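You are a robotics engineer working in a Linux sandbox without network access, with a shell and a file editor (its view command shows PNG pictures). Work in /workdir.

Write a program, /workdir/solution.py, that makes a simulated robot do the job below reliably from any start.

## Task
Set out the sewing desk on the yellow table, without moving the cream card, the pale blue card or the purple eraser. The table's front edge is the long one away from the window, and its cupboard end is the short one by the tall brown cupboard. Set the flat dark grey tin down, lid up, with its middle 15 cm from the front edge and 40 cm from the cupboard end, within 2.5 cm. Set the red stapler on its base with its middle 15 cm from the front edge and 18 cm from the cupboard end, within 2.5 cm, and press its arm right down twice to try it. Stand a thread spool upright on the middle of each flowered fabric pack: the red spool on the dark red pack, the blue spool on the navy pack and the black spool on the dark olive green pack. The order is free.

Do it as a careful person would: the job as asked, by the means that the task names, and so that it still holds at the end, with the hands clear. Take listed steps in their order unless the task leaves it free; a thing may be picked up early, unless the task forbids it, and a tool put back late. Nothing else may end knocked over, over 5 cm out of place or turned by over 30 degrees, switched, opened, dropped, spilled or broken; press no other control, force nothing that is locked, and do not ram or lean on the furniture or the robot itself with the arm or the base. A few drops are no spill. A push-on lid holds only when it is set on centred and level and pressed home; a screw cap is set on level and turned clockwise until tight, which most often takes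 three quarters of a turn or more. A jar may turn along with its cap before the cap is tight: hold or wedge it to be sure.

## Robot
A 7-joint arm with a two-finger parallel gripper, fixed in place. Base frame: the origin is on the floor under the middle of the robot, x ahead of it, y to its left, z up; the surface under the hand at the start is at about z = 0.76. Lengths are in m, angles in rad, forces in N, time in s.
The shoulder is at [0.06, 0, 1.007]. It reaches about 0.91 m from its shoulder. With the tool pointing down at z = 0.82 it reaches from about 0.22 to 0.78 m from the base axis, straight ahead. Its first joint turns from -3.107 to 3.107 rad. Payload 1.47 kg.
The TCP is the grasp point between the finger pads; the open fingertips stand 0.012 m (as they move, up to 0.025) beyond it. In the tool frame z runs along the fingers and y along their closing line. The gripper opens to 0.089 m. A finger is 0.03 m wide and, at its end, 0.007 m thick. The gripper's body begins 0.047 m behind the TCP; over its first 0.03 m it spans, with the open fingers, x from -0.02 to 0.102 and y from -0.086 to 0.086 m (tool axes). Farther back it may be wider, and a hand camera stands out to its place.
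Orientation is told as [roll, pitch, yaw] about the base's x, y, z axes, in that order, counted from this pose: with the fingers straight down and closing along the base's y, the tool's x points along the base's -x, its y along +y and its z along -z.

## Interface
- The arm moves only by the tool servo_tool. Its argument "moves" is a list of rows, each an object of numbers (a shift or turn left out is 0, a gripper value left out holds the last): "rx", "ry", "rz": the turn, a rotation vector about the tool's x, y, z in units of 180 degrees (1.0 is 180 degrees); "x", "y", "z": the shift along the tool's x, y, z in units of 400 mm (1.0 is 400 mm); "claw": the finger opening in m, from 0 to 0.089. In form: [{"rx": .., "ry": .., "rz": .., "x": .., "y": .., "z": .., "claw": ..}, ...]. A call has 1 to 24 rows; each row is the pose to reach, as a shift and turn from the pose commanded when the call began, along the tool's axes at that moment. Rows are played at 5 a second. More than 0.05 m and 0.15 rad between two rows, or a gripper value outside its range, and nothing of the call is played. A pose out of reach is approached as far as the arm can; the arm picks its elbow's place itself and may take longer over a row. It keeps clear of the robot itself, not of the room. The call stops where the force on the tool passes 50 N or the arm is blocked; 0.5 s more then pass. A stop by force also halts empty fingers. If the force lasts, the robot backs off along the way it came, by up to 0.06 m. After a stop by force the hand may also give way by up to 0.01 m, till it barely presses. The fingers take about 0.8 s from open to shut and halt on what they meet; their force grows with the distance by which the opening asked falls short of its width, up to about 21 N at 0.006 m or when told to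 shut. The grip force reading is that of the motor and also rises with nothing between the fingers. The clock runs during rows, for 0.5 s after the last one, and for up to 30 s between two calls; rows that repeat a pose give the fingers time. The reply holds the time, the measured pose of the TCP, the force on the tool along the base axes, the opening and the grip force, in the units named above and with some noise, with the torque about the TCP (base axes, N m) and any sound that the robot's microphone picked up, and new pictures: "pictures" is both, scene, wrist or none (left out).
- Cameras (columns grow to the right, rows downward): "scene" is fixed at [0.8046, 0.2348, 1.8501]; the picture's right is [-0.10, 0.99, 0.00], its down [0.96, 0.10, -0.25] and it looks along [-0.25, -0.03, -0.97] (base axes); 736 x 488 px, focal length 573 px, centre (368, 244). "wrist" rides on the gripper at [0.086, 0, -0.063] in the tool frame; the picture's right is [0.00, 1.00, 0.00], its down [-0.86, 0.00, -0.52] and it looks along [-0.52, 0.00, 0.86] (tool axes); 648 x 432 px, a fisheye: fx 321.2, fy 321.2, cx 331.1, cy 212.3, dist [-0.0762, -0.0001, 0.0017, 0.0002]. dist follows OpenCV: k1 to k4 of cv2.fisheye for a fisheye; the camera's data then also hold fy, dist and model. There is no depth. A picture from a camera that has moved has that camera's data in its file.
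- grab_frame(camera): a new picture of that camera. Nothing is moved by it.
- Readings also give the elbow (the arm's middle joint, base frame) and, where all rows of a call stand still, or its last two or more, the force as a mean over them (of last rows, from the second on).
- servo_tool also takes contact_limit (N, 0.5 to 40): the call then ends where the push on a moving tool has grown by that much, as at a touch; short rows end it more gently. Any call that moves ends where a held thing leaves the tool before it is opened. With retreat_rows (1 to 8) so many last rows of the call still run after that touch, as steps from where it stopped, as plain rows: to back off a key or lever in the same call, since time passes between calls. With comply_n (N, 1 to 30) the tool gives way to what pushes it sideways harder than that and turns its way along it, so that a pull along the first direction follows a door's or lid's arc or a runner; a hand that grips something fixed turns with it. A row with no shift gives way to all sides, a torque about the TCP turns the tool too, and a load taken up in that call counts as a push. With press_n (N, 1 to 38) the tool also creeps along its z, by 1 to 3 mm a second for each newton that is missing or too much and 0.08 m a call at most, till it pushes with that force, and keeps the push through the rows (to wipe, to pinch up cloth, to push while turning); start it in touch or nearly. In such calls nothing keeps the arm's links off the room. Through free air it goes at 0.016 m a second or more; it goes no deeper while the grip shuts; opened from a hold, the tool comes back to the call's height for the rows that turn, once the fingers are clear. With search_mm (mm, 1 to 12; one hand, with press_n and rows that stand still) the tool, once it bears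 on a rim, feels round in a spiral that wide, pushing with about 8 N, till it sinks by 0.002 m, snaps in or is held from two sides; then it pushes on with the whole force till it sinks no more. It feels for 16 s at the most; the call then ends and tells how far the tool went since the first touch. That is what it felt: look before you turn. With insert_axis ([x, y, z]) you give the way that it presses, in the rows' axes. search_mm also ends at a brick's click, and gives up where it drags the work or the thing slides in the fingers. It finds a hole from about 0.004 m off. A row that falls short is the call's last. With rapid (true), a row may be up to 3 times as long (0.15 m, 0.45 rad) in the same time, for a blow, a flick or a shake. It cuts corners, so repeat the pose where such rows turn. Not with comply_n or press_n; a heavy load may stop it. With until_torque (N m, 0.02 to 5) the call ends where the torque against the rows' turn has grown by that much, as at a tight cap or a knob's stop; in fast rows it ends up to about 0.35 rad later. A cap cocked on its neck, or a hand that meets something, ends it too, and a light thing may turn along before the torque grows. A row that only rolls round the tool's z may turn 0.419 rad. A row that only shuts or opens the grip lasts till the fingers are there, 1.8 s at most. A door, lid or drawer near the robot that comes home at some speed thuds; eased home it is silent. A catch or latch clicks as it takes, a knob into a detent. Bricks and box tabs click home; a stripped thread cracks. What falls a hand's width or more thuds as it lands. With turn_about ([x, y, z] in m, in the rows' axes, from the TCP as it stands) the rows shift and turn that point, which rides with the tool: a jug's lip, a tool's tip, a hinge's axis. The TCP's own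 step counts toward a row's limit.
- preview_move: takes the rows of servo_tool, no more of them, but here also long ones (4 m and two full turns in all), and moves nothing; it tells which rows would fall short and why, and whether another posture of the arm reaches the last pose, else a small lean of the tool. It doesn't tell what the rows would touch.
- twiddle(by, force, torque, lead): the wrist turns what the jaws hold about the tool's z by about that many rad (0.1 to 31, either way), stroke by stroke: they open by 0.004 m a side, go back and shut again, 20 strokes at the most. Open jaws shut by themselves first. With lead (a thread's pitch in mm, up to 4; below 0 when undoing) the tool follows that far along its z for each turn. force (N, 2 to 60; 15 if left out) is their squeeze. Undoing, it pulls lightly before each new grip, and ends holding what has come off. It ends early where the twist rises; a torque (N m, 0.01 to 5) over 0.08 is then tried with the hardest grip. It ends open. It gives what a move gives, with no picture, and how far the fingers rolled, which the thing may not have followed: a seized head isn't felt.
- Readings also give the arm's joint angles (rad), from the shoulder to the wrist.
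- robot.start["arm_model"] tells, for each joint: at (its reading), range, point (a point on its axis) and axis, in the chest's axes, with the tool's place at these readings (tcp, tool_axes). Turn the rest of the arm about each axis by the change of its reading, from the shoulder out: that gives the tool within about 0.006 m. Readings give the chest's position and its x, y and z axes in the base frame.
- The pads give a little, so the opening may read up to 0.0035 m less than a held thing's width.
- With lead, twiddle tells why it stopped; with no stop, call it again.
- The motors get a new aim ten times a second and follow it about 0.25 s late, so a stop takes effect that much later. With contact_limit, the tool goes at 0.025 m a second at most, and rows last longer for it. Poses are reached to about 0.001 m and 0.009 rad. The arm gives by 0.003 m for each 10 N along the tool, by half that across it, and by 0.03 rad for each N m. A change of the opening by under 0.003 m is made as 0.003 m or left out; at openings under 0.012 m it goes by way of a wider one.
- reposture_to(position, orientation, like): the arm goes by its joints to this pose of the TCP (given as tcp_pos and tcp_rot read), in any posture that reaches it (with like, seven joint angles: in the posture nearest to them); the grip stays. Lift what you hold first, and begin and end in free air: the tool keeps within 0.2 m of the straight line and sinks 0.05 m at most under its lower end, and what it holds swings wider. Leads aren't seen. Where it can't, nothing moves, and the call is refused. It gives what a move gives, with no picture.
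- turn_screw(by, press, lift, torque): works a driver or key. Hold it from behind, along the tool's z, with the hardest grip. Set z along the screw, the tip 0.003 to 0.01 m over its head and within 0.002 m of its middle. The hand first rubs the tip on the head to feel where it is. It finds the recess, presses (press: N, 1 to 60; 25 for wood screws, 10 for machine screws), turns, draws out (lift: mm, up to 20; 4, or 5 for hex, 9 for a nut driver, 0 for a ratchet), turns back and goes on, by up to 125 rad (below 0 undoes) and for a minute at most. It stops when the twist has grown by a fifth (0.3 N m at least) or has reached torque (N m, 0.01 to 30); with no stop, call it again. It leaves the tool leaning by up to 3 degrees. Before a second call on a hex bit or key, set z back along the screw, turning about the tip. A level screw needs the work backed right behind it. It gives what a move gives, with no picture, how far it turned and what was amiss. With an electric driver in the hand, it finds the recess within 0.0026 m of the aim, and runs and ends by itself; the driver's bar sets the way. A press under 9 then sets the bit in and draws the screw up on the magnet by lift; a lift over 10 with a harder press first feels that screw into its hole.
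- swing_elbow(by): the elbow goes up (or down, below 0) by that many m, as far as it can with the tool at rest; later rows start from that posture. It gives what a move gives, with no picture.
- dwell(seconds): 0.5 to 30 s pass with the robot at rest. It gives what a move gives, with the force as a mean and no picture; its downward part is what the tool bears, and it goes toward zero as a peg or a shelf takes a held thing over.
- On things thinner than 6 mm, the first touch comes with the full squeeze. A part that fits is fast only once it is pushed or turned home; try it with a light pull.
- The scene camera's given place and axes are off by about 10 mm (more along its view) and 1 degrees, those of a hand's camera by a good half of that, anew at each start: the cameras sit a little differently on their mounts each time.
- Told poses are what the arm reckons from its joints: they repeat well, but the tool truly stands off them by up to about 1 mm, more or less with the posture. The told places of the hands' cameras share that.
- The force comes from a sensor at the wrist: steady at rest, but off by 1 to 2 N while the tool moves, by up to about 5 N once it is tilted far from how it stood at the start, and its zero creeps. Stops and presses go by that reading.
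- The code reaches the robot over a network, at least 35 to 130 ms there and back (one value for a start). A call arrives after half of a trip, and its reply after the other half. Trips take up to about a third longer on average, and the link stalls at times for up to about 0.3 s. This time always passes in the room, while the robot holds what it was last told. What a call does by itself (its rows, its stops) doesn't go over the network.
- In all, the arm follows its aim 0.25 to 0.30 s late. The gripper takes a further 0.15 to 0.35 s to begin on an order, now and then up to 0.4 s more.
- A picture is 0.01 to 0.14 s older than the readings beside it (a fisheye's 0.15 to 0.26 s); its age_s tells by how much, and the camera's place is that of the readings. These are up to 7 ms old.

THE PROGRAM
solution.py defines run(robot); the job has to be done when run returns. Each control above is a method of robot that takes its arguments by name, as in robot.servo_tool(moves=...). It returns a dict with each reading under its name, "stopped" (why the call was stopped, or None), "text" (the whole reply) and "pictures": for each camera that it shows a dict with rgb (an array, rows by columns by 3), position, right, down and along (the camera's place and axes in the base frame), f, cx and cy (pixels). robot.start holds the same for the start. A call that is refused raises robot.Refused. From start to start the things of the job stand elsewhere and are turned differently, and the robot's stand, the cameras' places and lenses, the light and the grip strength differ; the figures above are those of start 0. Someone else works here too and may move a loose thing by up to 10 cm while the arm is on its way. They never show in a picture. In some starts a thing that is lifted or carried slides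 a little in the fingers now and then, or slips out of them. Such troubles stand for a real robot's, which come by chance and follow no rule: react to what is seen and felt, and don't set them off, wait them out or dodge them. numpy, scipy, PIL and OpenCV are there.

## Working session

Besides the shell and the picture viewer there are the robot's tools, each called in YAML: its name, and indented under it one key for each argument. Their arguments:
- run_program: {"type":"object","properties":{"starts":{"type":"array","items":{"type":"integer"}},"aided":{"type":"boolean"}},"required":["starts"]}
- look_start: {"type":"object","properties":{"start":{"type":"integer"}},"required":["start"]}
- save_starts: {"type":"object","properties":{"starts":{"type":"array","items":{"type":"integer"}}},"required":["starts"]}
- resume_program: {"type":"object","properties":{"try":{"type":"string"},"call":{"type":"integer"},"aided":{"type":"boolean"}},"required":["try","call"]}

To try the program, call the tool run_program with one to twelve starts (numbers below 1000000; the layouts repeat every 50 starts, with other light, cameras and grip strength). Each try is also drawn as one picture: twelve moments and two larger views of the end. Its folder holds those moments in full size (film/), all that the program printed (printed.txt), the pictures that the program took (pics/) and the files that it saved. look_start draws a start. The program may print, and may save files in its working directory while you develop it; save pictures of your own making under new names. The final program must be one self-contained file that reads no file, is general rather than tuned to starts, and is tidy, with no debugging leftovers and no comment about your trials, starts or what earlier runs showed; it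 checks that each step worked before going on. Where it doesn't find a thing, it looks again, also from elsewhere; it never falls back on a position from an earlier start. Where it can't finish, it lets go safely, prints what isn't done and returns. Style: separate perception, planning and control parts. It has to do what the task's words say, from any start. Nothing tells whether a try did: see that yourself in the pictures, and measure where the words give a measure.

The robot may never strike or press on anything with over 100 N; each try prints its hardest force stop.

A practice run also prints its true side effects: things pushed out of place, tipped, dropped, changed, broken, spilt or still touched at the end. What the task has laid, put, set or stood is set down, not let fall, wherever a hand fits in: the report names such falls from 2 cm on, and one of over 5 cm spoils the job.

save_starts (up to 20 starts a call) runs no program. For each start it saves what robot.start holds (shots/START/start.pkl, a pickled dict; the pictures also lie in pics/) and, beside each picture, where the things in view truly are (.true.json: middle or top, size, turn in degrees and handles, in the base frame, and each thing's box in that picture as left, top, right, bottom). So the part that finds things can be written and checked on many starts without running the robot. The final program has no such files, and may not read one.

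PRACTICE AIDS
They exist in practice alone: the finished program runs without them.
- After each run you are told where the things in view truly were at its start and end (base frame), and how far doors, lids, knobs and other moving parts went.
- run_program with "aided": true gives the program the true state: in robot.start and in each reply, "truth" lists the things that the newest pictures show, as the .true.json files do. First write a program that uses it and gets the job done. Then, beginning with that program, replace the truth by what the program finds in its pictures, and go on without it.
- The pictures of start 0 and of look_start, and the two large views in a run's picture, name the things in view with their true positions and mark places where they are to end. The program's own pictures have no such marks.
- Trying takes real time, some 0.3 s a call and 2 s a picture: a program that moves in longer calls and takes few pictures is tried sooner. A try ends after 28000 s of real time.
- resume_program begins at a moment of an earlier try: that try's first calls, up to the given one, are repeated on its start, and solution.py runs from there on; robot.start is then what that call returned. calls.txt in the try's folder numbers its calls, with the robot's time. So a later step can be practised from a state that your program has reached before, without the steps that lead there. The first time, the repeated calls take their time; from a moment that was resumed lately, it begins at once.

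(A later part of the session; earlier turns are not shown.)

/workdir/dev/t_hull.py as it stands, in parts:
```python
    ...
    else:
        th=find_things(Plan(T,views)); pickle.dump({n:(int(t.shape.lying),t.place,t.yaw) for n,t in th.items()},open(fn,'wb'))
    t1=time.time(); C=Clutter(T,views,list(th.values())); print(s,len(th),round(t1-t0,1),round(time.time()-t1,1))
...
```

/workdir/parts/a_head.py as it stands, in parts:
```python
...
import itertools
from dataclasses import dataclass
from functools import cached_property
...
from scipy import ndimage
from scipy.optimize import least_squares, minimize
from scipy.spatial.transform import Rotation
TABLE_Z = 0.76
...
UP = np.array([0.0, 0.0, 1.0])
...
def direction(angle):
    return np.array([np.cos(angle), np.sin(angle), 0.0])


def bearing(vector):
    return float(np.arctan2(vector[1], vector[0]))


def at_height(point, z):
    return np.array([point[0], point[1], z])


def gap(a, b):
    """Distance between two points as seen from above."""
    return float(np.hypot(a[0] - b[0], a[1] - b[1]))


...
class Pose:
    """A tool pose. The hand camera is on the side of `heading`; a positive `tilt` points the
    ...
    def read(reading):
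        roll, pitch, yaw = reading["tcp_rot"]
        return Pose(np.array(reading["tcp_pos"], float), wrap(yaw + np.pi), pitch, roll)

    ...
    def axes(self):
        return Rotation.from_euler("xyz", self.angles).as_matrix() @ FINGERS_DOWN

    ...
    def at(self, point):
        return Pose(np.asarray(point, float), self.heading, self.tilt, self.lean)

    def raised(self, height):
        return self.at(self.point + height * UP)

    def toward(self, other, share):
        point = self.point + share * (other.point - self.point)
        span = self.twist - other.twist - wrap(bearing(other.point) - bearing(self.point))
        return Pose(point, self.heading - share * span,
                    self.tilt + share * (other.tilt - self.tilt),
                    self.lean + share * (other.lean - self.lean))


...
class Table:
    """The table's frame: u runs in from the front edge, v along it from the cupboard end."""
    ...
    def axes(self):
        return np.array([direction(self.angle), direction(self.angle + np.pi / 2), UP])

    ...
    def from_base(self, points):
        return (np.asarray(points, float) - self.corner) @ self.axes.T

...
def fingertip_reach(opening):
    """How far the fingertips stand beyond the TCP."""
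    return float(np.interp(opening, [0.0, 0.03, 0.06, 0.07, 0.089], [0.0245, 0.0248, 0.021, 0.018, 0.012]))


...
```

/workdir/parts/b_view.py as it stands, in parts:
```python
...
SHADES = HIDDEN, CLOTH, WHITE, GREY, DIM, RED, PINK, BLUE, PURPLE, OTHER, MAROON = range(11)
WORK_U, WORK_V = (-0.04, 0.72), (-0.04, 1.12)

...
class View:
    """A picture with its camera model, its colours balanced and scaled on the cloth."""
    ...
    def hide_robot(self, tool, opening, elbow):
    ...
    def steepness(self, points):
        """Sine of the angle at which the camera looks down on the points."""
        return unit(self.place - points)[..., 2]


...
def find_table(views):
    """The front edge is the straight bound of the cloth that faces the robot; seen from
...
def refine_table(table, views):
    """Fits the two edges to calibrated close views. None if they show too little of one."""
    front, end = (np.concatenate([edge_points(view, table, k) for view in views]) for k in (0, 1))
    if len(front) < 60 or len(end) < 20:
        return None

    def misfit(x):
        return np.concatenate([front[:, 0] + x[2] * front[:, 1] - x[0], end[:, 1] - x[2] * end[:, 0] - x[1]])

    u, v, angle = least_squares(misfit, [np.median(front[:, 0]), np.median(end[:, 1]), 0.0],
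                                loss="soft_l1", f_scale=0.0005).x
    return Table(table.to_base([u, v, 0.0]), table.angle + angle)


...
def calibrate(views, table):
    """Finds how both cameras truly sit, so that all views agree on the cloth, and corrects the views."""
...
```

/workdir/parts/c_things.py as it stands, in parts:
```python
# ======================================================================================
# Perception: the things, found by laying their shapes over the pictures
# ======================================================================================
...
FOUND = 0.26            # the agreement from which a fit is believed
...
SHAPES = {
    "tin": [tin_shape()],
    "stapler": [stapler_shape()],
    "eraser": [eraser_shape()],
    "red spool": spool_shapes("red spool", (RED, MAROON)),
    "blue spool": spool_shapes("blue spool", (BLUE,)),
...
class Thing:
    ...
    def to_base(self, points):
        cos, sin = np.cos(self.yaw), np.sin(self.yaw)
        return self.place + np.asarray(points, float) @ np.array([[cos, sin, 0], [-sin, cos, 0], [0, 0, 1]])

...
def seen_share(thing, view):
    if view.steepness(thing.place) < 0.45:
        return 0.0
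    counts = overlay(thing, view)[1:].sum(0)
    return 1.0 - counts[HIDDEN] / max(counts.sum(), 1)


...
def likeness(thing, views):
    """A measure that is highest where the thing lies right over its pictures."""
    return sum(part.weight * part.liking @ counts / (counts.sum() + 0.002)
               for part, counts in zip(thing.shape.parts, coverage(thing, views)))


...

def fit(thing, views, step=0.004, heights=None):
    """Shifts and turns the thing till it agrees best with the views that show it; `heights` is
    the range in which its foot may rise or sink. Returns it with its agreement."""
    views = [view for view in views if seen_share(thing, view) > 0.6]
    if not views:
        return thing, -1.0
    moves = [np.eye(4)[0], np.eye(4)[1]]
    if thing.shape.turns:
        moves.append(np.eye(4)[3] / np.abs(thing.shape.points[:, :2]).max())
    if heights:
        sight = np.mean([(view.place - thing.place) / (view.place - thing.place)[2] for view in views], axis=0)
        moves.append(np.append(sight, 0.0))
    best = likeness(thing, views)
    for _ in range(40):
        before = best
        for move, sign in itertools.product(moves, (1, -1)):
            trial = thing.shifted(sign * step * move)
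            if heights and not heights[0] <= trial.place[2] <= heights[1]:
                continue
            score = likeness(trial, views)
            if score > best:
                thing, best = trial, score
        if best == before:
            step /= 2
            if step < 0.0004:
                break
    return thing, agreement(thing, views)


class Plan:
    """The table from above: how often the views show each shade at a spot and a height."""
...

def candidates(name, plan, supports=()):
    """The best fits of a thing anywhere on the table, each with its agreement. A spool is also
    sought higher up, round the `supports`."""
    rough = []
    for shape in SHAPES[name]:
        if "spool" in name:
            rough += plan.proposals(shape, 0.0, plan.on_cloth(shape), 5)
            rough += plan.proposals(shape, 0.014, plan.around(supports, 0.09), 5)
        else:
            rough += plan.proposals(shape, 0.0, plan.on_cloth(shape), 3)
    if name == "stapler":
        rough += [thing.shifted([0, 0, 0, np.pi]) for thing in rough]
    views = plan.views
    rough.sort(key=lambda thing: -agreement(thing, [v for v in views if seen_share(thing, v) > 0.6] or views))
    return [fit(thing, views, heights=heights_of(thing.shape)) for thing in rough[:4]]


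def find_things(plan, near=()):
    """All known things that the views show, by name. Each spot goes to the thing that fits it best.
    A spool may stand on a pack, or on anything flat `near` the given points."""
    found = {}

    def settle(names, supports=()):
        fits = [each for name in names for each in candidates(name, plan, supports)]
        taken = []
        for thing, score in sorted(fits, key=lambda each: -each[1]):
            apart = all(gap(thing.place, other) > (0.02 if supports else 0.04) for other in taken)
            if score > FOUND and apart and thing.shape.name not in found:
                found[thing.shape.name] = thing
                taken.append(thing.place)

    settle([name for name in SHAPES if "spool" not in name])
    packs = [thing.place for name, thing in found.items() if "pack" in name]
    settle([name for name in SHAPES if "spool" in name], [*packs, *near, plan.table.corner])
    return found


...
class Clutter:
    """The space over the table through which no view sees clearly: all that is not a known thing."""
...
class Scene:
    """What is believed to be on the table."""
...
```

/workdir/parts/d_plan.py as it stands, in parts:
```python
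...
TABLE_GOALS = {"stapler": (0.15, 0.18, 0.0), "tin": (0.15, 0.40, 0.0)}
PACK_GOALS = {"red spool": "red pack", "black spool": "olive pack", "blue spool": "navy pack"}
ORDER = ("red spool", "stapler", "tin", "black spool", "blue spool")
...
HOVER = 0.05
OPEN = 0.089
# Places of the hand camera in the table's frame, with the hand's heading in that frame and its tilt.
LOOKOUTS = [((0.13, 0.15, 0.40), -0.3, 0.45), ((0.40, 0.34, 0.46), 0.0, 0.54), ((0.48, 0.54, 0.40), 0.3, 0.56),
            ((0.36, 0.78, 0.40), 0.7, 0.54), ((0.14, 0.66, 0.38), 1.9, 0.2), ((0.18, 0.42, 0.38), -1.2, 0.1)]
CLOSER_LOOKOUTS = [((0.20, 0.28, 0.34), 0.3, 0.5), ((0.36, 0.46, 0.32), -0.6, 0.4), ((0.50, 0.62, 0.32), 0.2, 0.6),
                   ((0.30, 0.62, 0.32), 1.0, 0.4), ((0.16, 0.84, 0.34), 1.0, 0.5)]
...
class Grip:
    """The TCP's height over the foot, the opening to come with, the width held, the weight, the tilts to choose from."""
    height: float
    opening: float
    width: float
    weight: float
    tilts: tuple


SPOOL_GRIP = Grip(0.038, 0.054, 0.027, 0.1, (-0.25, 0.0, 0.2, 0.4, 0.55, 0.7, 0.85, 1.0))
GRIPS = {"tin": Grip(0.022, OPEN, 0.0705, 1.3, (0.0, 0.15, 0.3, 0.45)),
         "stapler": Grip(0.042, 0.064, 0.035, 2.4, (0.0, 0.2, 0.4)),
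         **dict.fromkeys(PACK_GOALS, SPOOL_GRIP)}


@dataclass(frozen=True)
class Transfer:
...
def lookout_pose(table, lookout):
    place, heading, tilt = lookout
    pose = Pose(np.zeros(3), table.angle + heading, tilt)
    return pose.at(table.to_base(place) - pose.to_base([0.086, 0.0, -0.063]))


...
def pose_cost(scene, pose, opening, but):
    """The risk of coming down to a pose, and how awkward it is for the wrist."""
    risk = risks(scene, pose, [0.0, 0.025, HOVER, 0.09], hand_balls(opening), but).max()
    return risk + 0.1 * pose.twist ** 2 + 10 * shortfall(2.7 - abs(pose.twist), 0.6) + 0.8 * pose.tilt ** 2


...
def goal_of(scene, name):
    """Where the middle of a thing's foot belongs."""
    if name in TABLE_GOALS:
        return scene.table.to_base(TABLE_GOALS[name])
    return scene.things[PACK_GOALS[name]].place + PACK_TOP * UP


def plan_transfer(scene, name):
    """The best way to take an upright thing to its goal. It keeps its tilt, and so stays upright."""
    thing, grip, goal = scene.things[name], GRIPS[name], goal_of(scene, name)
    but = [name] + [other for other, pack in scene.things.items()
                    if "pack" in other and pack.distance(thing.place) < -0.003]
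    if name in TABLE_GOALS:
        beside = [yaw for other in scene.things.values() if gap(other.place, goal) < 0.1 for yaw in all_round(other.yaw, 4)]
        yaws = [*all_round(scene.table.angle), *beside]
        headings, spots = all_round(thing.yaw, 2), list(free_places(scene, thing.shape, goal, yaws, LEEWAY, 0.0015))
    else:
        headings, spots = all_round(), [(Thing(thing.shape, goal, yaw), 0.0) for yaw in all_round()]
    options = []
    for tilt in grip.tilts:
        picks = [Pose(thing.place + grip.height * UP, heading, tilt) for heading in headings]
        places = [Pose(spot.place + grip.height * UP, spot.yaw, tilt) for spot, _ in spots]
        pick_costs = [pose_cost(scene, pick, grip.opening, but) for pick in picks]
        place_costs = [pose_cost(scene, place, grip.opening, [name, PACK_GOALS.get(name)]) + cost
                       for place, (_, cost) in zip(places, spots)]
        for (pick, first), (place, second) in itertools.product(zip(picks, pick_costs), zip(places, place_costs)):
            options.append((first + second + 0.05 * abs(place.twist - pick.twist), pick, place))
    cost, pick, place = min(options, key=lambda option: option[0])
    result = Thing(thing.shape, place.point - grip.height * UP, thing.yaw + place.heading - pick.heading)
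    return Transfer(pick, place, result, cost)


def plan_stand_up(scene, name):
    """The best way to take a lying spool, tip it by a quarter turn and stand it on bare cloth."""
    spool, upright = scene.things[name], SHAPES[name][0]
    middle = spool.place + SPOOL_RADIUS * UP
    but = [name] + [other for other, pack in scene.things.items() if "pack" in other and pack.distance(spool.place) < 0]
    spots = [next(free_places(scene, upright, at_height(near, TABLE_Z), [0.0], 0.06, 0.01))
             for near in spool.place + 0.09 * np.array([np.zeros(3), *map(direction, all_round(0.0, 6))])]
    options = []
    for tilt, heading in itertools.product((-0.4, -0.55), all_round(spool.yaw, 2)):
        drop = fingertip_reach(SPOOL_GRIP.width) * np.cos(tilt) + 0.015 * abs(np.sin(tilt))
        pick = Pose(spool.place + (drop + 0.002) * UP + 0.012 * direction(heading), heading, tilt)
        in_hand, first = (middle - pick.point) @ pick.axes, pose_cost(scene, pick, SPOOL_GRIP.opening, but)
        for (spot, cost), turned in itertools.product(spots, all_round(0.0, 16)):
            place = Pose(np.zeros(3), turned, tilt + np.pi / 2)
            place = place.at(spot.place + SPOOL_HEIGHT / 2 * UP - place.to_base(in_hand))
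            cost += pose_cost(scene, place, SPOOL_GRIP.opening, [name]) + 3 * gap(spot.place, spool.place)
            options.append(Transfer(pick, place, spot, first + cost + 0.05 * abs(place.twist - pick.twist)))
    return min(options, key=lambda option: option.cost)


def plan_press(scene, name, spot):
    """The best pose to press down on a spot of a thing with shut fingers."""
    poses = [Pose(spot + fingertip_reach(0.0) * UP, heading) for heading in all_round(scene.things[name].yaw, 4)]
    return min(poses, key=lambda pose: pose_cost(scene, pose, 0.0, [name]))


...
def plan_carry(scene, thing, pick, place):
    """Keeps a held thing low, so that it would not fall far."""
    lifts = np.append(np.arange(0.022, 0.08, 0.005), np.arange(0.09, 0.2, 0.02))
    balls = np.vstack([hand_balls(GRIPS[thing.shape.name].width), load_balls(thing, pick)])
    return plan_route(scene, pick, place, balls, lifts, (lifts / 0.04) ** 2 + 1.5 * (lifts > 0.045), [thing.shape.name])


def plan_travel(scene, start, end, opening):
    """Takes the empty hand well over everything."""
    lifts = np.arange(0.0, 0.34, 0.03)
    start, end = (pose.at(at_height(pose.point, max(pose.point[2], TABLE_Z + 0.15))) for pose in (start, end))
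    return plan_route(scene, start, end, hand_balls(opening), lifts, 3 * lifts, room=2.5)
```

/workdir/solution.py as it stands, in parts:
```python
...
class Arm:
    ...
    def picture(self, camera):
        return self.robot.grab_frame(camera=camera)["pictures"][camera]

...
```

View /workdir/dev/m.png

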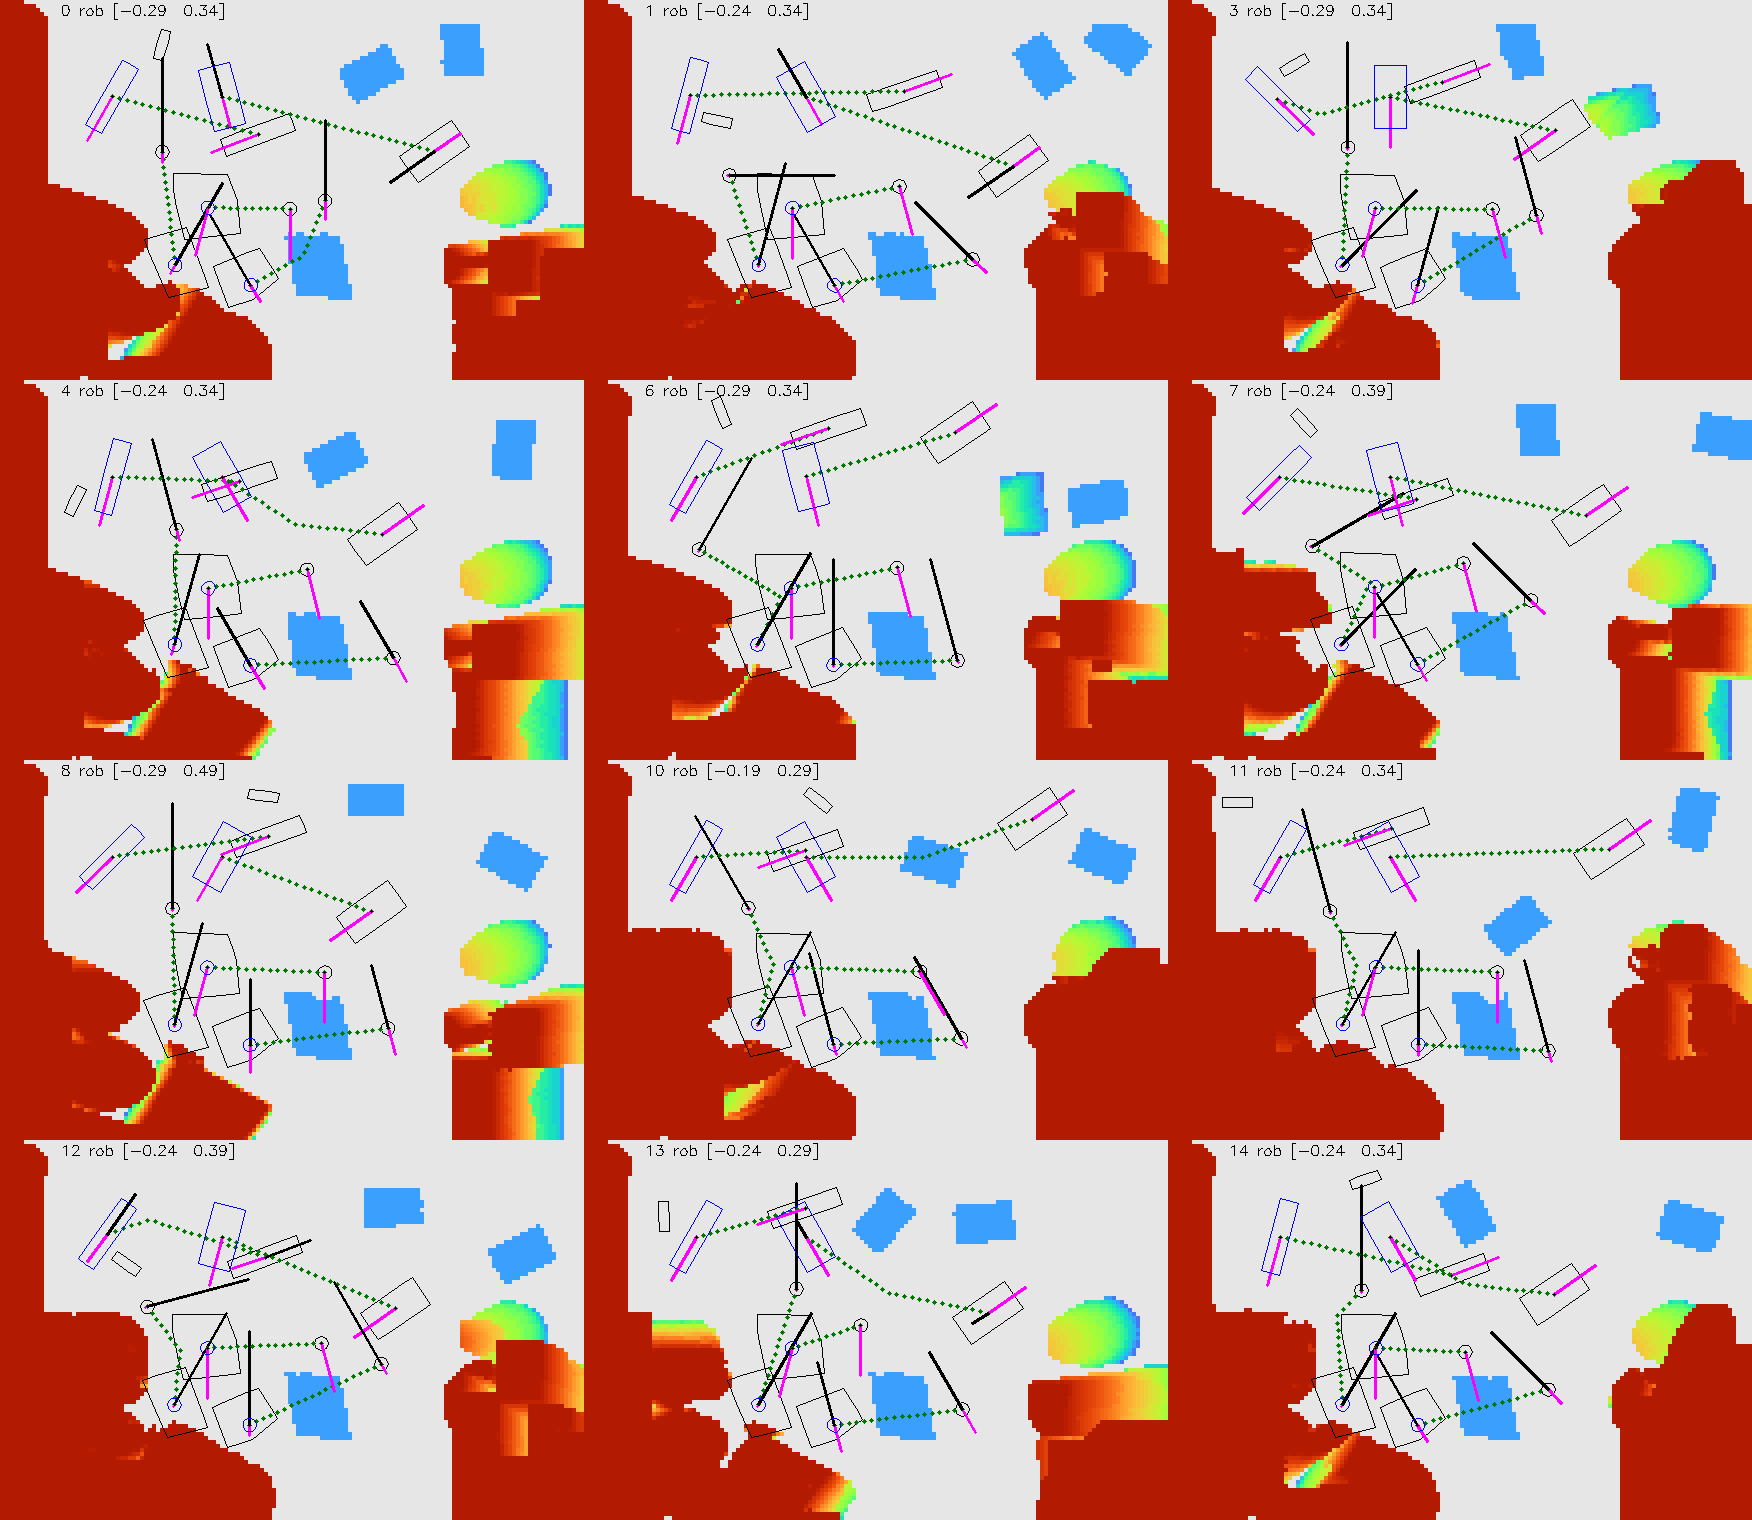

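```bash
cd /workdir && python3 - <<'E'
p='parts/d_plan.py'; s=open(p).read()
s=s.replace('''LOOKOUTS = [((0.13, 0.15, 0.40), -0.3, 0.45), ((0.40, 0.34, 0.46), 0.0, 0.54), ((0.48, 0.54, 0.40), 0.3, 0.56),
            ((0.36, 0.78, 0.40), 0.7, 0.54), ((0.14, 0.66, 0.38), 1.9, 0.2), ((0.18, 0.42, 0.38), -1.2, 0.1)]
CLOSER''','''LOOKOUTS = [((0.13, 0.15, 0.40), -0.3, 0.45), ((0.36, 0.33, 0.46), 0.0, 0.54), ((0.56, 0.35, 0.45), -0.1, 0.7),
            ((0.48, 0.56, 0.40), 0.3, 0.56), ((0.36, 0.80, 0.40), 0.7, 0.6), ((0.14, 0.66, 0.38), 1.9, 0.2),
            ((0.18, 0.42, 0.38), -1.2, 0.1)]
CLOSER''')
s=s.replace('''    tilts: tuple

''','''    tilts: tuple

    def drop(self, tilt):
        """How far the lowest corner of the fingers is below the TCP."""
        return fingertip_reach(self.width) * np.cos(tilt) + 0.015 * abs(np.sin(tilt))

    def pose(self, foot, heading, tilt):
        return Pose(foot + max(self.height, self.drop(tilt) + 0.004) * UP, heading, tilt)

''')
s=s.replace("Pose(thing.place + grip.height * UP, heading, tilt)","grip.pose(thing.place, heading, tilt)").replace("Pose(spot.place + grip.height * UP, spot.yaw, tilt)","grip.pose(spot.place, spot.yaw, tilt)")
s=s.replace("place.point - grip.height * UP, thing.yaw","place.point - (pick.point - thing.place), thing.yaw")
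s=s.replace('''        drop = fingertip_reach(SPOOL_GRIP.width) * np.cos(tilt) + 0.015 * abs(np.sin(tilt))
        pick = Pose(spool.place + (drop + 0.002)''','''        pick = Pose(spool.place + (SPOOL_GRIP.drop(tilt) + 0.002)''')
s=s.replace("0.8 * pose.tilt ** 2","pose.tilt ** 2")
open(p,'w').write(s)
p='parts/c_things.py'; s=open(p).read()
s=s.replace("def fit(thing, views, step=0.004, heights=None):","def fit(thing, views, heights=None, least_seen=0.6):")
s=s.replace("if seen_share(thing, view) > 0.6]\n    if not views:","if seen_share(thing, view) > least_seen]\n    if not views:")
s=s.replace("    best = likeness(thing, views)\n","    best, step = likeness(thing, views), 0.004\n")
s=s.replace("if view.steepness(thing.place) < 0.45:","if view.steepness(thing.place) < 0.45 and gap(view.place, thing.place) > 0.15:")
s=s.replace('''def candidates(name, plan, supports=()):''','''def candidates(name, plan, supports=(), believed=None):''')
s=s.replace('''    rough = []
    for shape in SHAPES[name]:''','''    rough = [believed] if believed else []
    for shape in SHAPES[name]:''')
s=s.replace("def find_things(plan, near=()):","def find_things(plan, believed, near=()):")
s=s.replace("candidates(name, plan, supports)]","candidates(name, plan, supports, believed.get(name))]")
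open(p,'w').write(s)
p='dev/t_hull.py'; s=open(p).read(); s=s.replace("find_things(Plan(T,views))","find_things(Plan(T,views),{})"); open(p,'w').write(s)
E
cat > parts/e_control.py <<'E'


# ======================================================================================
# Control
# ======================================================================================

class Surprise(Exception):
    """Something is not as it was believed to be, so the table has to be looked over again."""


class Arm:
    """Turns poses into rows, and keeps track of the pose and the opening that were last commanded."""

    def __init__(self, robot):
        self.robot = robot
        self.reading = robot.start
        self.aim = self.pose
        self.claw = OPEN
        self.holding = False

    @property
    def pose(self):
        return Pose.read(self.reading)

    @property
    def width(self):
        return self.reading["gripper_width"]

    @property
    def push(self):
        """The upward force on the tool."""
        mean = self.reading.get("mean force")
        return float((self.reading["ft_force"] if mean is None else mean)[2])

    def row(self, pose):
        shift = (pose.point - self.aim.point) @ self.aim.axes / 0.4
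        spin = Rotation.from_matrix(self.aim.axes.T @ pose.axes).as_rotvec() / np.pi
        return dict(zip(("x", "y", "z", "rx", "ry", "rz", "claw"), map(float, (*shift, *spin, self.claw))))

    def play(self, poses, **options):
        """Plays the poses as rows; returns why the robot stopped, or None."""
        for first in range(0, len(poses), 24):
            batch = poses[first:first + 24]
            self.reading = self.robot.servo_tool(moves=[self.row(pose) for pose in batch], **options)
            stopped = self.reading["stopped"]
            if not stopped and np.linalg.norm(self.pose.point - batch[-1].point) > 0.015:
                stopped = "the arm fell short"
            self.aim = self.pose if stopped else batch[-1]
            if self.holding and self.width < 0.015:
                stopped = "the held thing left the tool"
            if stopped and "left the tool" in stopped:
                self.holding = False
                raise Surprise("it slipped out of the fingers")
            if stopped:
                return stopped
        return None

    def follow(self, waypoints, pace=1.0, settle=1):
        """Moves through the waypoints, easing in and out; `pace` scales the speed."""
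        stops = [self.aim, *waypoints]
        lengths = [max(np.linalg.norm(b.point - a.point) / 0.045,
                       np.hypot(a.toward(b, 1.0).heading - a.heading,
                                abs(b.tilt - a.tilt) + abs(b.lean - a.lean)) / 0.135) / pace + 1e-6
                   for a, b in zip(stops, stops[1:])]
        marks = np.concatenate([[0.0], np.cumsum(lengths)])
        count = int(np.ceil(marks[-1] + 1.3))
        speeds = np.minimum(np.minimum(np.arange(1, count + 1), np.arange(count, 0, -1)) / 1.7, 1.0)
        poses = []
        for mark in np.cumsum(speeds) * marks[-1] / speeds.sum():
            leg = min(np.searchsorted(marks, mark), len(lengths)) - 1
            poses.append(stops[leg].toward(stops[leg + 1], min((mark - marks[leg]) / lengths[leg], 1.0)))
        return self.play(poses + [stops[-1]] * settle)

    def go(self, waypoints, pace=1.0):
        """Moves through free air, and comes to rest right on the last pose."""
        goal, stopped = waypoints[-1], self.follow(waypoints, pace, settle=3)
        for _ in range(2):
            off = np.linalg.norm(self.pose.point - goal.point) + 0.1 * np.abs(self.pose.axes - goal.axes).max()
            if stopped or off < 0.0022:
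                break
            self.aim = self.pose
            stopped = self.follow([goal], pace, settle=3)
        if stopped:
            raise Surprise(f"the arm did not get through: {stopped}")

    def reposture(self, pose):
        """Goes to the pose by the joints, into the posture with the elbow up and the wrist unwound."""
        like = [bearing(pose.point), -0.4, 0.0, 2.0, 0.0, 1.0, -pose.twist]
        self.reading = self.robot.reposture_to(position=pose.point.tolist(), orientation=pose.angles,
                                               like=[float(angle) for angle in like])
        self.aim = self.pose if self.reading["stopped"] else pose

    def feel(self, pose, force, step=0.02):
        """Moves slowly to the pose; stops, and returns why, where it meets something."""
        count = int(np.linalg.norm(pose.point - self.aim.point) / step) + 1
        return self.play([self.aim.toward(pose, (k + 1) / count) for k in range(count)], contact_limit=force)

    def lower_till(self, push, lowest, step=0.001):
        """Steps down till the upward force has come to `push` and stays; False if it never does."""
        while self.aim.point[2] > lowest:
            self.play([self.aim.raised(-step)] * 3)
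            if self.push > push:
                self.rest()
                if self.push > push - 0.25:
                    return True
        return False

    def rest(self):
        self.play([self.aim] * 4)

    def grip(self, claw):
        self.claw, self.holding = claw, False
        self.rest()

    def close_on(self, width):
        self.grip(0.0)
        self.holding = self.width > 0.015
        if abs(self.width - width) > 0.005:
            raise Surprise("the fingers did not close on it as they should")

    def set_down(self, place, grip, give):
        """Lowers the held thing till it is borne, which may be up to `give` below the place.
        Returns how far above the place that was."""
        free = self.push
        if self.feel(place.raised(0.009), 2.0):
            self.go([self.aim.raised(0.003)], pace=0.3)
        if not self.lower_till(free + 0.7 + 0.7 * grip.weight, place.point[2] - give):
            raise Surprise("nothing bears it there")
        return self.pose.point[2] - place.point[2]

    def press(self, above, depth, force):
        """Presses down from the pose till the force is met and comes up again; returns the depth reached."""
        stopped = self.feel(above.raised(-depth), force, step=0.0018)
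        reached = above.point[2] - self.pose.point[2]
        self.go([above], pace=0.3)
        return reached if stopped else None

    def withdraw(self):
        """Sets down whatever is held, lets go and rises."""
        if self.holding:
            with suppress(Surprise):
                self.rest()
                self.feel(self.aim.at(at_height(self.aim.point, TABLE_Z + 0.02)), 2.0, step=0.002)
        self.grip(min(max(self.claw, self.width + 0.025), OPEN) if self.holding else self.claw)
        self.follow([self.aim.at(at_height(self.aim.point, max(self.aim.point[2], TABLE_Z + 0.14)))], pace=0.4)

    def view(self, camera, mount_error):
        view = View(self.robot.grab_frame(camera=camera)["pictures"][camera], mount_error)
        view.hide_robot(self.pose, self.width, np.array(self.reading["elbow"]))
        return view
E
cat > parts/f_job.py <<'E'


# ======================================================================================
# The job
# ======================================================================================

PRESSES = 2
PRESS_SPOT = (0.041, 0.0, 0.057)    # on the stapler's arm, near its head
ATTEMPTS = 5
SURVEY_Z = TABLE_Z + 0.37


class Job:
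    """Looks the table over, does the steps that are open, and looks again till none is left."""

    def __init__(self, robot):
        self.robot, self.arm = robot, Arm(robot)
        self.mount_errors = {"wrist": np.zeros(6), "scene": np.zeros(6)}
        self.scene = None
        self.placed, self.presses, self.lid_in_doubt = set(), 0, False
        self.attempts = Counter()
        self.mishaps = []

    # ---- looking ----

    def view(self, camera="wrist"):
        return self.arm.view(camera, self.mount_errors[camera])

    def views_from(self, table, lookouts):
        views = []
        for number, lookout in enumerate(lookouts):
            pose = lookout_pose(table, lookout)
            if self.scene and (number == 0 or lookouts is CLOSER_LOOKOUTS):
                self.arm.claw = OPEN
                self.arm.follow(plan_travel(self.scene, self.arm.aim, pose, OPEN))
            self.arm.follow([pose], settle=4)
            views.append(self.view())
            if number in (0, 4):
                views.append(self.view("scene"))
        return views

    def sight_table(self):
        """The table's rough place, from the fixed camera or else from a look round with the hand."""
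        views = [View(self.robot.start["pictures"]["scene"])]
        for azimuth in (0.0, -0.8, 0.8, -1.5, 1.5):
            table = find_table(views)
            if table:
                return table
            self.arm.reposture(Pose(at_height(0.38 * direction(azimuth), SURVEY_Z + 0.05), azimuth, 0.4))
            self.arm.rest()
            views.append(self.view())
        raise Surprise("the table's edges do not show")

    def first_views(self):
        """Measures the cameras' mounting and the table; returns the table and the views taken."""
        self.arm.go([self.arm.aim.at(at_height(self.arm.aim.point, SURVEY_Z))])
        table = self.sight_table()
        first = lookout_pose(table, LOOKOUTS[0])
        self.arm.reposture(first.at(at_height(first.point, SURVEY_Z)))
        views = self.views_from(table, LOOKOUTS)
        close = [view for view in views if view.fisheye]
        self.mount_errors = calibrate(views, find_table(close) or table)
        table = refine_table(find_table(close) or table, close)
        if not table:
            raise Surprise("the table's edges do not show clearly")
        return table, views

    def look_over(self):
        if self.scene:
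            table, believed = self.scene.table, self.scene.things
            views = self.views_from(table, LOOKOUTS)
        else:
            (table, views), believed = self.first_views(), {}
        for more in (CLOSER_LOOKOUTS, None):
            things = find_things(Plan(table, views), believed, self.mishaps)
            self.scene = Scene(table, things, Clutter(table, views, list(things.values())))
            if len(things) == len(SHAPES) or not more:
                return
            views += self.views_from(table, more)

    def sight(self, name, least_seen=0.5):
        """Fits a thing to a new picture from the hand; returns how far it is from where it was believed to be."""
        believed = self.scene.things[name]
        thing, score = fit(believed, [self.view()], least_seen=least_seen)
        if score < FOUND:
            raise Surprise(f"the {name} is not where it was")
        self.scene.things[name] = thing
        return np.linalg.norm(thing.points - believed.points, axis=1).max()

    # ---- handling ----

    def travel(self, pose, opening):
        self.arm.claw = opening
        self.arm.go([*plan_travel(self.scene, self.arm.aim, pose, opening), pose.raised(0.04), pose])

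    def take(self, name, pick):
        """Grips the thing where close pictures show it; returns the pose at which that was."""
        believed, grip = self.scene.things[name], GRIPS[name]
        self.travel(pick.raised(HOVER), grip.opening)
        if self.sight(name) > 0.015:
            raise Surprise(f"the {name} has been moved")
        thing = self.scene.things[name]
        pick = Pose(pick.point + thing.place - believed.place, pick.heading + thing.yaw - believed.yaw, pick.tilt)
        self.arm.go([pick.raised(HOVER - 0.005)])
        if self.arm.feel(pick, 5.0):
            raise Surprise(f"the fingers met something beside the {name}")
        if self.sight(name, least_seen=0.2) > 0.008:
            raise Surprise(f"the {name} has been moved")
        self.scene.things[name] = thing
        self.arm.close_on(grip.width)
        return pick

    def carry(self, thing, pick, place):
        route = plan_carry(self.scene, thing, pick, place)
        self.arm.go(route[:1], pace=0.3)
        self.arm.go(route[1:], pace=0.4)

    def transfer(self, name, plan):
        grip = GRIPS[name]
        pick = self.take(name, plan.pick)
        thing = self.scene.things[name]
        doubt, self.lid_in_doubt = self.lid_in_doubt, self.lid_in_doubt or name == "tin"
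        self.carry(thing, pick, plan.place)
        on_pack = plan.result.place[2] > TABLE_Z + 0.005
        slid = self.arm.set_down(plan.place, grip, 0.025 if on_pack else 0.008)
        self.lid_in_doubt = doubt or (name == "tin" and slid > 0.005)
        self.scene.things[name] = plan.result
        self.arm.grip(grip.opening)
        self.arm.go([plan.place.raised(0.085)], pace=0.4)
        if not thing.shape.lying:
            self.placed.add(name)
        self.sight(name)

    def touch(self, name, spot, force, depth):
        """Finds a spot on top of a thing with the shut fingers and presses on it; returns how far it gave."""
        pose = plan_press(self.scene, name, self.scene.things[name].to_base(spot))
        self.travel(pose.raised(0.03), 0.0)
        free = self.arm.push
        if self.arm.feel(pose.raised(0.004), 2.0) is None:
            self.arm.lower_till(free + 0.8, pose.point[2] - 0.006, step=0.0015)
        return pose.at(self.arm.pose.point)

    def try_stapler(self):
        top = self.touch("stapler", PRESS_SPOT, 0, 0)
        above = top.raised(0.008)
        self.arm.go([above], pace=0.3)
        while self.presses < PRESSES:
            reached = self.arm.press(above, 0.036, 14.0)
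            if reached is None or reached < 0.008 + 0.008:
                raise Surprise("the stapler's arm did not go right down")
            self.presses += 1
        self.arm.go([top.raised(0.06)])

    def shut_lid(self):
        top = self.touch("tin", (0.0, 0.0, 0.035), 0, 0)
        self.arm.go([top.raised(0.004)], pace=0.3)
        self.arm.press(top.raised(0.004), 0.03, 6.0)
        self.lid_in_doubt = False
        self.arm.go([top.raised(0.06)])

    # ---- choosing ----

    def is_known(self, name):
        return name in self.scene.things and PACK_GOALS.get(name, name) in self.scene.things

    def is_in_place(self, name):
        if name not in self.placed or not self.is_known(name) or self.scene.things[name].shape.lying:
            return False
        return gap(self.scene.things[name].place, goal_of(self.scene, name)) < (0.0235 if name in TABLE_GOALS else 0.014)

    def undone(self):
        steps = [f"placing the {name}" for name in ORDER if not (self.scene and self.is_in_place(name))]
        return steps + ["trying the stapler"] * (self.presses < PRESSES) + ["shutting the tin"] * self.lid_in_doubt

    def next_step(self):
        """Does the first open step that has room, or else the one with the most. False if none can be done."""
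        for name, wanted, step in (("stapler", self.presses < PRESSES, self.try_stapler),
                                   ("tin", self.lid_in_doubt, self.shut_lid)):
            if wanted and self.is_in_place(name) and self.attempts[step.__name__] < ATTEMPTS:
                self.attempts[step.__name__] += 1
                step()
                return True
        plans = {}
        for name in ORDER:
            if self.is_known(name) and not self.is_in_place(name) and self.attempts[name] < ATTEMPTS:
                plans[name] = (plan_stand_up if self.scene.things[name].shape.lying else plan_transfer)(self.scene, name)
                if plans[name].cost < 7:
                    break
        if not plans:
            return False
        name = min(plans, key=lambda name: plans[name].cost)
        self.attempts[name] += 1
        self.transfer(name, plans[name])
        return True

    def work(self):
        for _ in range(12):
            try:
                self.look_over()
                if not self.next_step():
                    return
                while self.next_step():
                    pass
            except (Surprise, self.robot.Refused) as surprise:
                print(f"Looking again: {surprise}")
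                self.mishaps.append(self.arm.pose.point)
                self.arm.withdraw()


def run(robot):
    job = Job(robot)
    job.work()
    undone = job.undone()
    print("Not done: " + ", ".join(undone) if undone else "The sewing desk is set out.")
E
sed -i 's/^from dataclasses import dataclass$/from collections import Counter\nfrom contextlib import suppress\nfrom dataclasses import dataclass/; s/from scipy.optimize import least_squares, minimize/from scipy.optimize import least_squares/' parts/a_head.py
python3 - <<'E'
p='/workdir/parts/b_view.py'; s=open(p).read()
s=s.replace("return Table(table.to_base([u, v, 0.0]), table.angle + angle)","return Table(table.to_base([u + CLOTH_OVERHANG, v, 0.0]), table.angle + angle)")
s=s.replace("WORK_U, WORK_V =","CLOTH_OVERHANG = 0.0025                     # the hem stands this far out from the front edge\nWORK_U, WORK_V =")
open(p,'w').write(s)
E
cat > dev/trace.py <<'E'


# ---- dev tracing ----
import pickle as _pk, time as _tm, traceback as _tb
_LOG=[]; _EV=[]
def _ev(job,*a): _EV.append(f"[{job.arm.reading['t']:.0f}] "+' '.join(str(x) for x in a))
def _wrapm(cls,name,after):
    f=getattr(cls,name)
    def g(self,*a,**k):
        try: r=f(self,*a,**k)
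        except Exception as e:
            if cls is Job: _ev(self,name,'raised',repr(e))
            raise
        after(self,r,*a,**k); return r
    setattr(cls,name,g)
_J=[]
class _Spy:
    def __init__(s,r): s.r=r; s.start=r.start; s.Refused=r.Refused; s.last=r.start; s.calls=[]
    def __getattr__(s,n):
        f=getattr(s.r,n)
        def g(**k):
            r=f(**k)
            if n=='grab_frame':
                c=k['camera']; _LOG.append(dict(tag=f"{s.last['t']:.0f}",cam=c,pic=r['pictures'][c],reading={k:v for k,v in s.last.items() if k not in('pictures','truth')},truth=r.get('truth')))
            else:
                s.last=r; s.calls.append((n,{a:b for a,b in k.items() if a!='moves'},len(k.get('moves',[])),{a:b for a,b in r.items() if a not in('pictures','truth')}))
                if r['stopped']: _EV.append(f"[{r['t']:.0f}]    call {len(s.calls)+len(_LOG)} stop: {r['stopped'][:90]} z={r['tcp_pos'][2]}")
            return r
        return g
def _st(job): return {n:(int(t.shape.lying),t.place,t.yaw) for n,t in job.scene.things.items()}
def _after_look(job,r):
    _LOG[-1]['things']=_st(job); _LOG[-1]['table']=(job.scene.table.corner,job.scene.table.angle); _LOG[-1]['err']=job.mount_errors
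    _ev(job,'LOOK pic',len(_LOG),' '.join(f"{n[:3]}{n[-1]}{'L'*t.shape.lying}:{','.join(str(round(x*1000)) for x in job.scene.table.from_base(t.place))}" for n,t in job.scene.things.items()))
_wrapm(Job,'look_over',_after_look)
_fit=fit; _lastfit=[None]
def fit(*a,**k):
    r=_fit(*a,**k); _lastfit[0]=r[1]; return r
_wrapm(Job,'sight',lambda j,r,n,**k:_ev(j,'  sight',n,'pic',len(_LOG)-1,f'moved {r*1000:.1f} q {_lastfit[0]:.2f}'))
_tr=Job.transfer
def _transfer(j,n,p):
    _ev(j,'TRANSFER',n,f'cost {p.cost:.1f} tilt {p.pick.tilt} twist {p.pick.twist:.1f} {p.place.twist:.1f} goal off {gap(p.result.place,goal_of(j.scene,n))*1000:.0f}'); return _tr(j,n,p)
Job.transfer=_transfer
_wrapm(Arm,'set_down',lambda a,r,*x:_ev(_J[0],f'  set_down {r*1000:.1f} push {a.push}'))
_wrapm(Arm,'press',lambda a,r,*x:_ev(_J[0],f'  press from {x[0].point[2]:.4f} reached {r}'))
_wrapm(Arm,'close_on',lambda a,r,*x:_ev(_J[0],f'  closed {a.width}'))
_init=Job.__init__
def _i(j,r): _init(j,r); _J[:]=[j]
Job.__init__=_i
_run=run
def run(robot):
    spy=_Spy(robot); t0=_tm.time()
    try: (_dev if '_dev' in globals() else _run)(spy)
    except BaseException:
        _EV.append(_tb.format_exc()); raise
    finally:
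        for l in _LOG: l['pic']=dict(l['pic'],rgb=cv2.imencode('.png',l['pic']['rgb'])[1])
        _pk.dump(dict(log=_LOG,calls=spy.calls),open('trace.pkl','wb')); open('events.txt','w').write('\n'.join(_EV)+f'\nreal {_tm.time()-t0:.0f}s\n')
E
cat > dev/build.sh <<'E'
#!/bin/bash
# build.sh [extra dev files]  -> solution.py
cd /workdir; cat parts/*.py "$@" > solution.py; python3 -c "import ast;ast.parse(open('solution.py').read())" && wc -l solution.py
E
chmod +x dev/build.sh; dev/build.sh dev/trace.py; python3 -m pyflakes solution.py 2>/dev/null | head; df -h /workdir | tail -1; du -sh runs
```

```text
1501 solution.py
/dev/vda        252G  2.3G   79G   3% /
719M	runs
```

run_program:
  starts: [1,26]
  aided: true

```text
start 1: the program ran to its end; ended at 577 s after 303 calls; force stops 0; side effects: none; picture: runs/012_start1/film.png
truly, at the start (base frame, m): button tin middle [0.527, 0.475, 0.771], turned -55.0 degrees; yellow table top [0.4, 0.52, 0.76], turned -90.0 degrees; stapler middle [0.378, 0.256, 0.776], turned -70.0 degrees; stapler arm middle [0.379, 0.255, 0.801], turned to -0.0 degrees (shut 0.0, open 9.0); thread spool middle [0.546, -0.093, 0.781], turned -88.0 degrees; red fabric pack middle [0.725, -0.035, 0.766], turned -72.0 degrees; thread spool middle [0.568, 0.247, 0.781], turned 158.0 degrees; navy fabric pack middle [0.613, 0.032, 0.773], turned -85.0 degrees; thread spool middle [0.714, 0.393, 0.781], turned -36.0 degrees; olive fabric pack middle [0.765, 0.116, 0.766], turned -68.0 degrees; cream gift card middle [0.327, 0.535, 0.76], turned -147.0 degrees; blue gift card middle [0.282, 0.683, 0.76], turned -127.0 degrees; eraser middle [0.436, -0.117, 0.766], turned 77.0 degrees; dream catcher kit middle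 [0.609, -0.214, 0.86], turned -90.0 degrees; scratch art kit middle [0.634, -0.218, 0.867], turned -91.0 degrees; colouring kit middle [0.663, -0.184, 0.891], turned -91.0 degrees
truly, at the end (base frame, m): button tin middle [0.527, 0.475, 0.771], turned -55.0 degrees; yellow table top [0.4, 0.52, 0.76], turned -90.0 degrees; stapler middle [0.387, -0.171, 0.776], turned 165.0 degrees; stapler arm middle [0.386, -0.17, 0.801], turned to -0.0 degrees (shut 0.0, open 9.0); thread spool middle [0.726, -0.034, 0.794], turned -27.0 degrees; red fabric pack middle [0.725, -0.035, 0.766], turned -72.0 degrees; thread spool middle [0.568, 0.247, 0.781], turned 158.0 degrees; navy fabric pack middle [0.613, 0.032, 0.773], turned -85.0 degrees; thread spool middle [0.714, 0.393, 0.781], turned -36.0 degrees; olive fabric pack middle [0.765, 0.116, 0.766], turned -68.0 degrees; cream gift card middle [0.327, 0.535, 0.76], turned -147.0 degrees; blue gift card middle [0.282, 0.683, 0.76], turned -127.0 degrees; eraser middle [0.436, -0.117, 0.766], turned 77.0 degrees; yarn scrap middle [0.675, 0.147, 0.761], turned -90.0 degrees; pink sewing kit middle [0.727, 0.254, 0.764], turned -90.0 degrees; button tin lid middle [0.527, 0.475, 0.788], turned to -0.0 degrees (shut 0.0, open 110.0)
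truly, parts that move: stapler arm turns from 0 (shut) to 9 (open) degrees: -0 at the start, -0 to 8.3 on the way, -0 at the end; button tin lid turns from 0 (shut) to 110 (open) degrees: -0 at the start, -0 to -0 on the way, -0 at the end
Looking again: the arm did not get through: the arm fell short
Looking again: the arm did not get through: the arm fell short
Looking again: the arm did not get through: the arm fell short
Looking again: the arm did not get through: the arm fell short
Looking again: the arm did not get through: the arm fell short
Looking again: the arm did not get through: the arm fell short
Looking again: the arm did not get through: the arm fell short
Looking again: the arm did not get through: the arm fell short
Looking again: the arm did not get through: the arm fell short
Looking again: the arm did not get through: the arm fell short
Looking again: the arm did not get through: the arm fell short
Looking again: the arm did not get through: the arm fell short
Not done: placing the tin, placing the black spool, placing the blue spool

start 26: the program ran to its end; ended at 461 s after 248 calls; force stops 0; side effects: none; picture: runs/012_start26/film.png
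truly, at the start (base frame, m): button tin middle [0.512, 0.255, 0.771], turned -55.0 degrees; yellow table top [0.4, 0.57, 0.76], turned -90.0 degrees; stapler middle [0.377, 0.23, 0.776], turned -70.0 degrees; stapler arm middle [0.378, 0.229, 0.801], turned to -0.0 degrees (shut 0.0, open 9.0); thread spool middle [0.487, 0.03, 0.781], turned 98.0 degrees; red fabric pack middle [0.725, 0.015, 0.766], turned -72.0 degrees; thread spool middle [0.604, 0.32, 0.781], turned 99.0 degrees; navy fabric pack middle [0.613, 0.082, 0.773], turned -85.0 degrees; thread spool middle [0.611, 0.417, 0.781], turned 13.0 degrees; olive fabric pack middle [0.765, 0.166, 0.766], turned -68.0 degrees; cream gift card middle [0.303, 0.369, 0.76], turned -12.0 degrees; blue gift card middle [0.418, 0.616, 0.76], turned -141.0 degrees; eraser middle [0.38, -0.104, 0.766], turned -107.0 degrees; dream catcher kit middle [0.609, -0.164, 0.86], turned -90.0 degrees; scratch art kit middle [0.634, -0.168, 0.867], turned -91.0 degrees; colouring kit middle [0.663, -0.134, 0.891], turned -91.0 degrees
truly, at the end (base frame, m): button tin middle [0.382, 0.099, 0.771], turned -45.0 degrees; yellow table top [0.4, 0.57, 0.76], turned -90.0 degrees; stapler middle [0.411, -0.117, 0.776], turned -107.0 degrees; stapler arm middle [0.41, -0.118, 0.801], turned to -0.0 degrees (shut 0.0, open 9.0); thread spool middle [0.726, 0.015, 0.794], turned 83.0 degrees; red fabric pack middle [0.725, 0.015, 0.766], turned -72.0 degrees; thread spool middle [0.587, 0.098, 0.794], turned 83.0 degrees; navy fabric pack middle [0.586, 0.098, 0.766], turned -82.0 degrees; thread spool middle [0.767, 0.165, 0.794], turned -33.0 degrees; olive fabric pack middle [0.765, 0.166, 0.766], turned -68.0 degrees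; cream gift card middle [0.303, 0.369, 0.76], turned -12.0 degrees; blue gift card middle [0.418, 0.616, 0.76], turned -141.0 degrees; eraser middle [0.38, -0.104, 0.766], turned -107.0 degrees; weighing bowl middle [0.585, 0.68, 0.783], turned -90.0 degrees; bead mug middle [0.72, 0.61, 0.807], turned -90.0 degrees
truly, parts that move: stapler arm turns from 0 (shut) to 9 (open) degrees: -0 at the start, -0 to 8.3 on the way, -0 at the end; button tin lid turns from 0 (shut) to 110 (open) degrees: -0 at the start, -0 to 12.2 on the way, -0 at the end; kitchen scale tare button slides from 0 (shut) to 2 (open) mm: -0 at the start, -0 to -0 on the way, -0 at the end
The sewing desk is set out.
```

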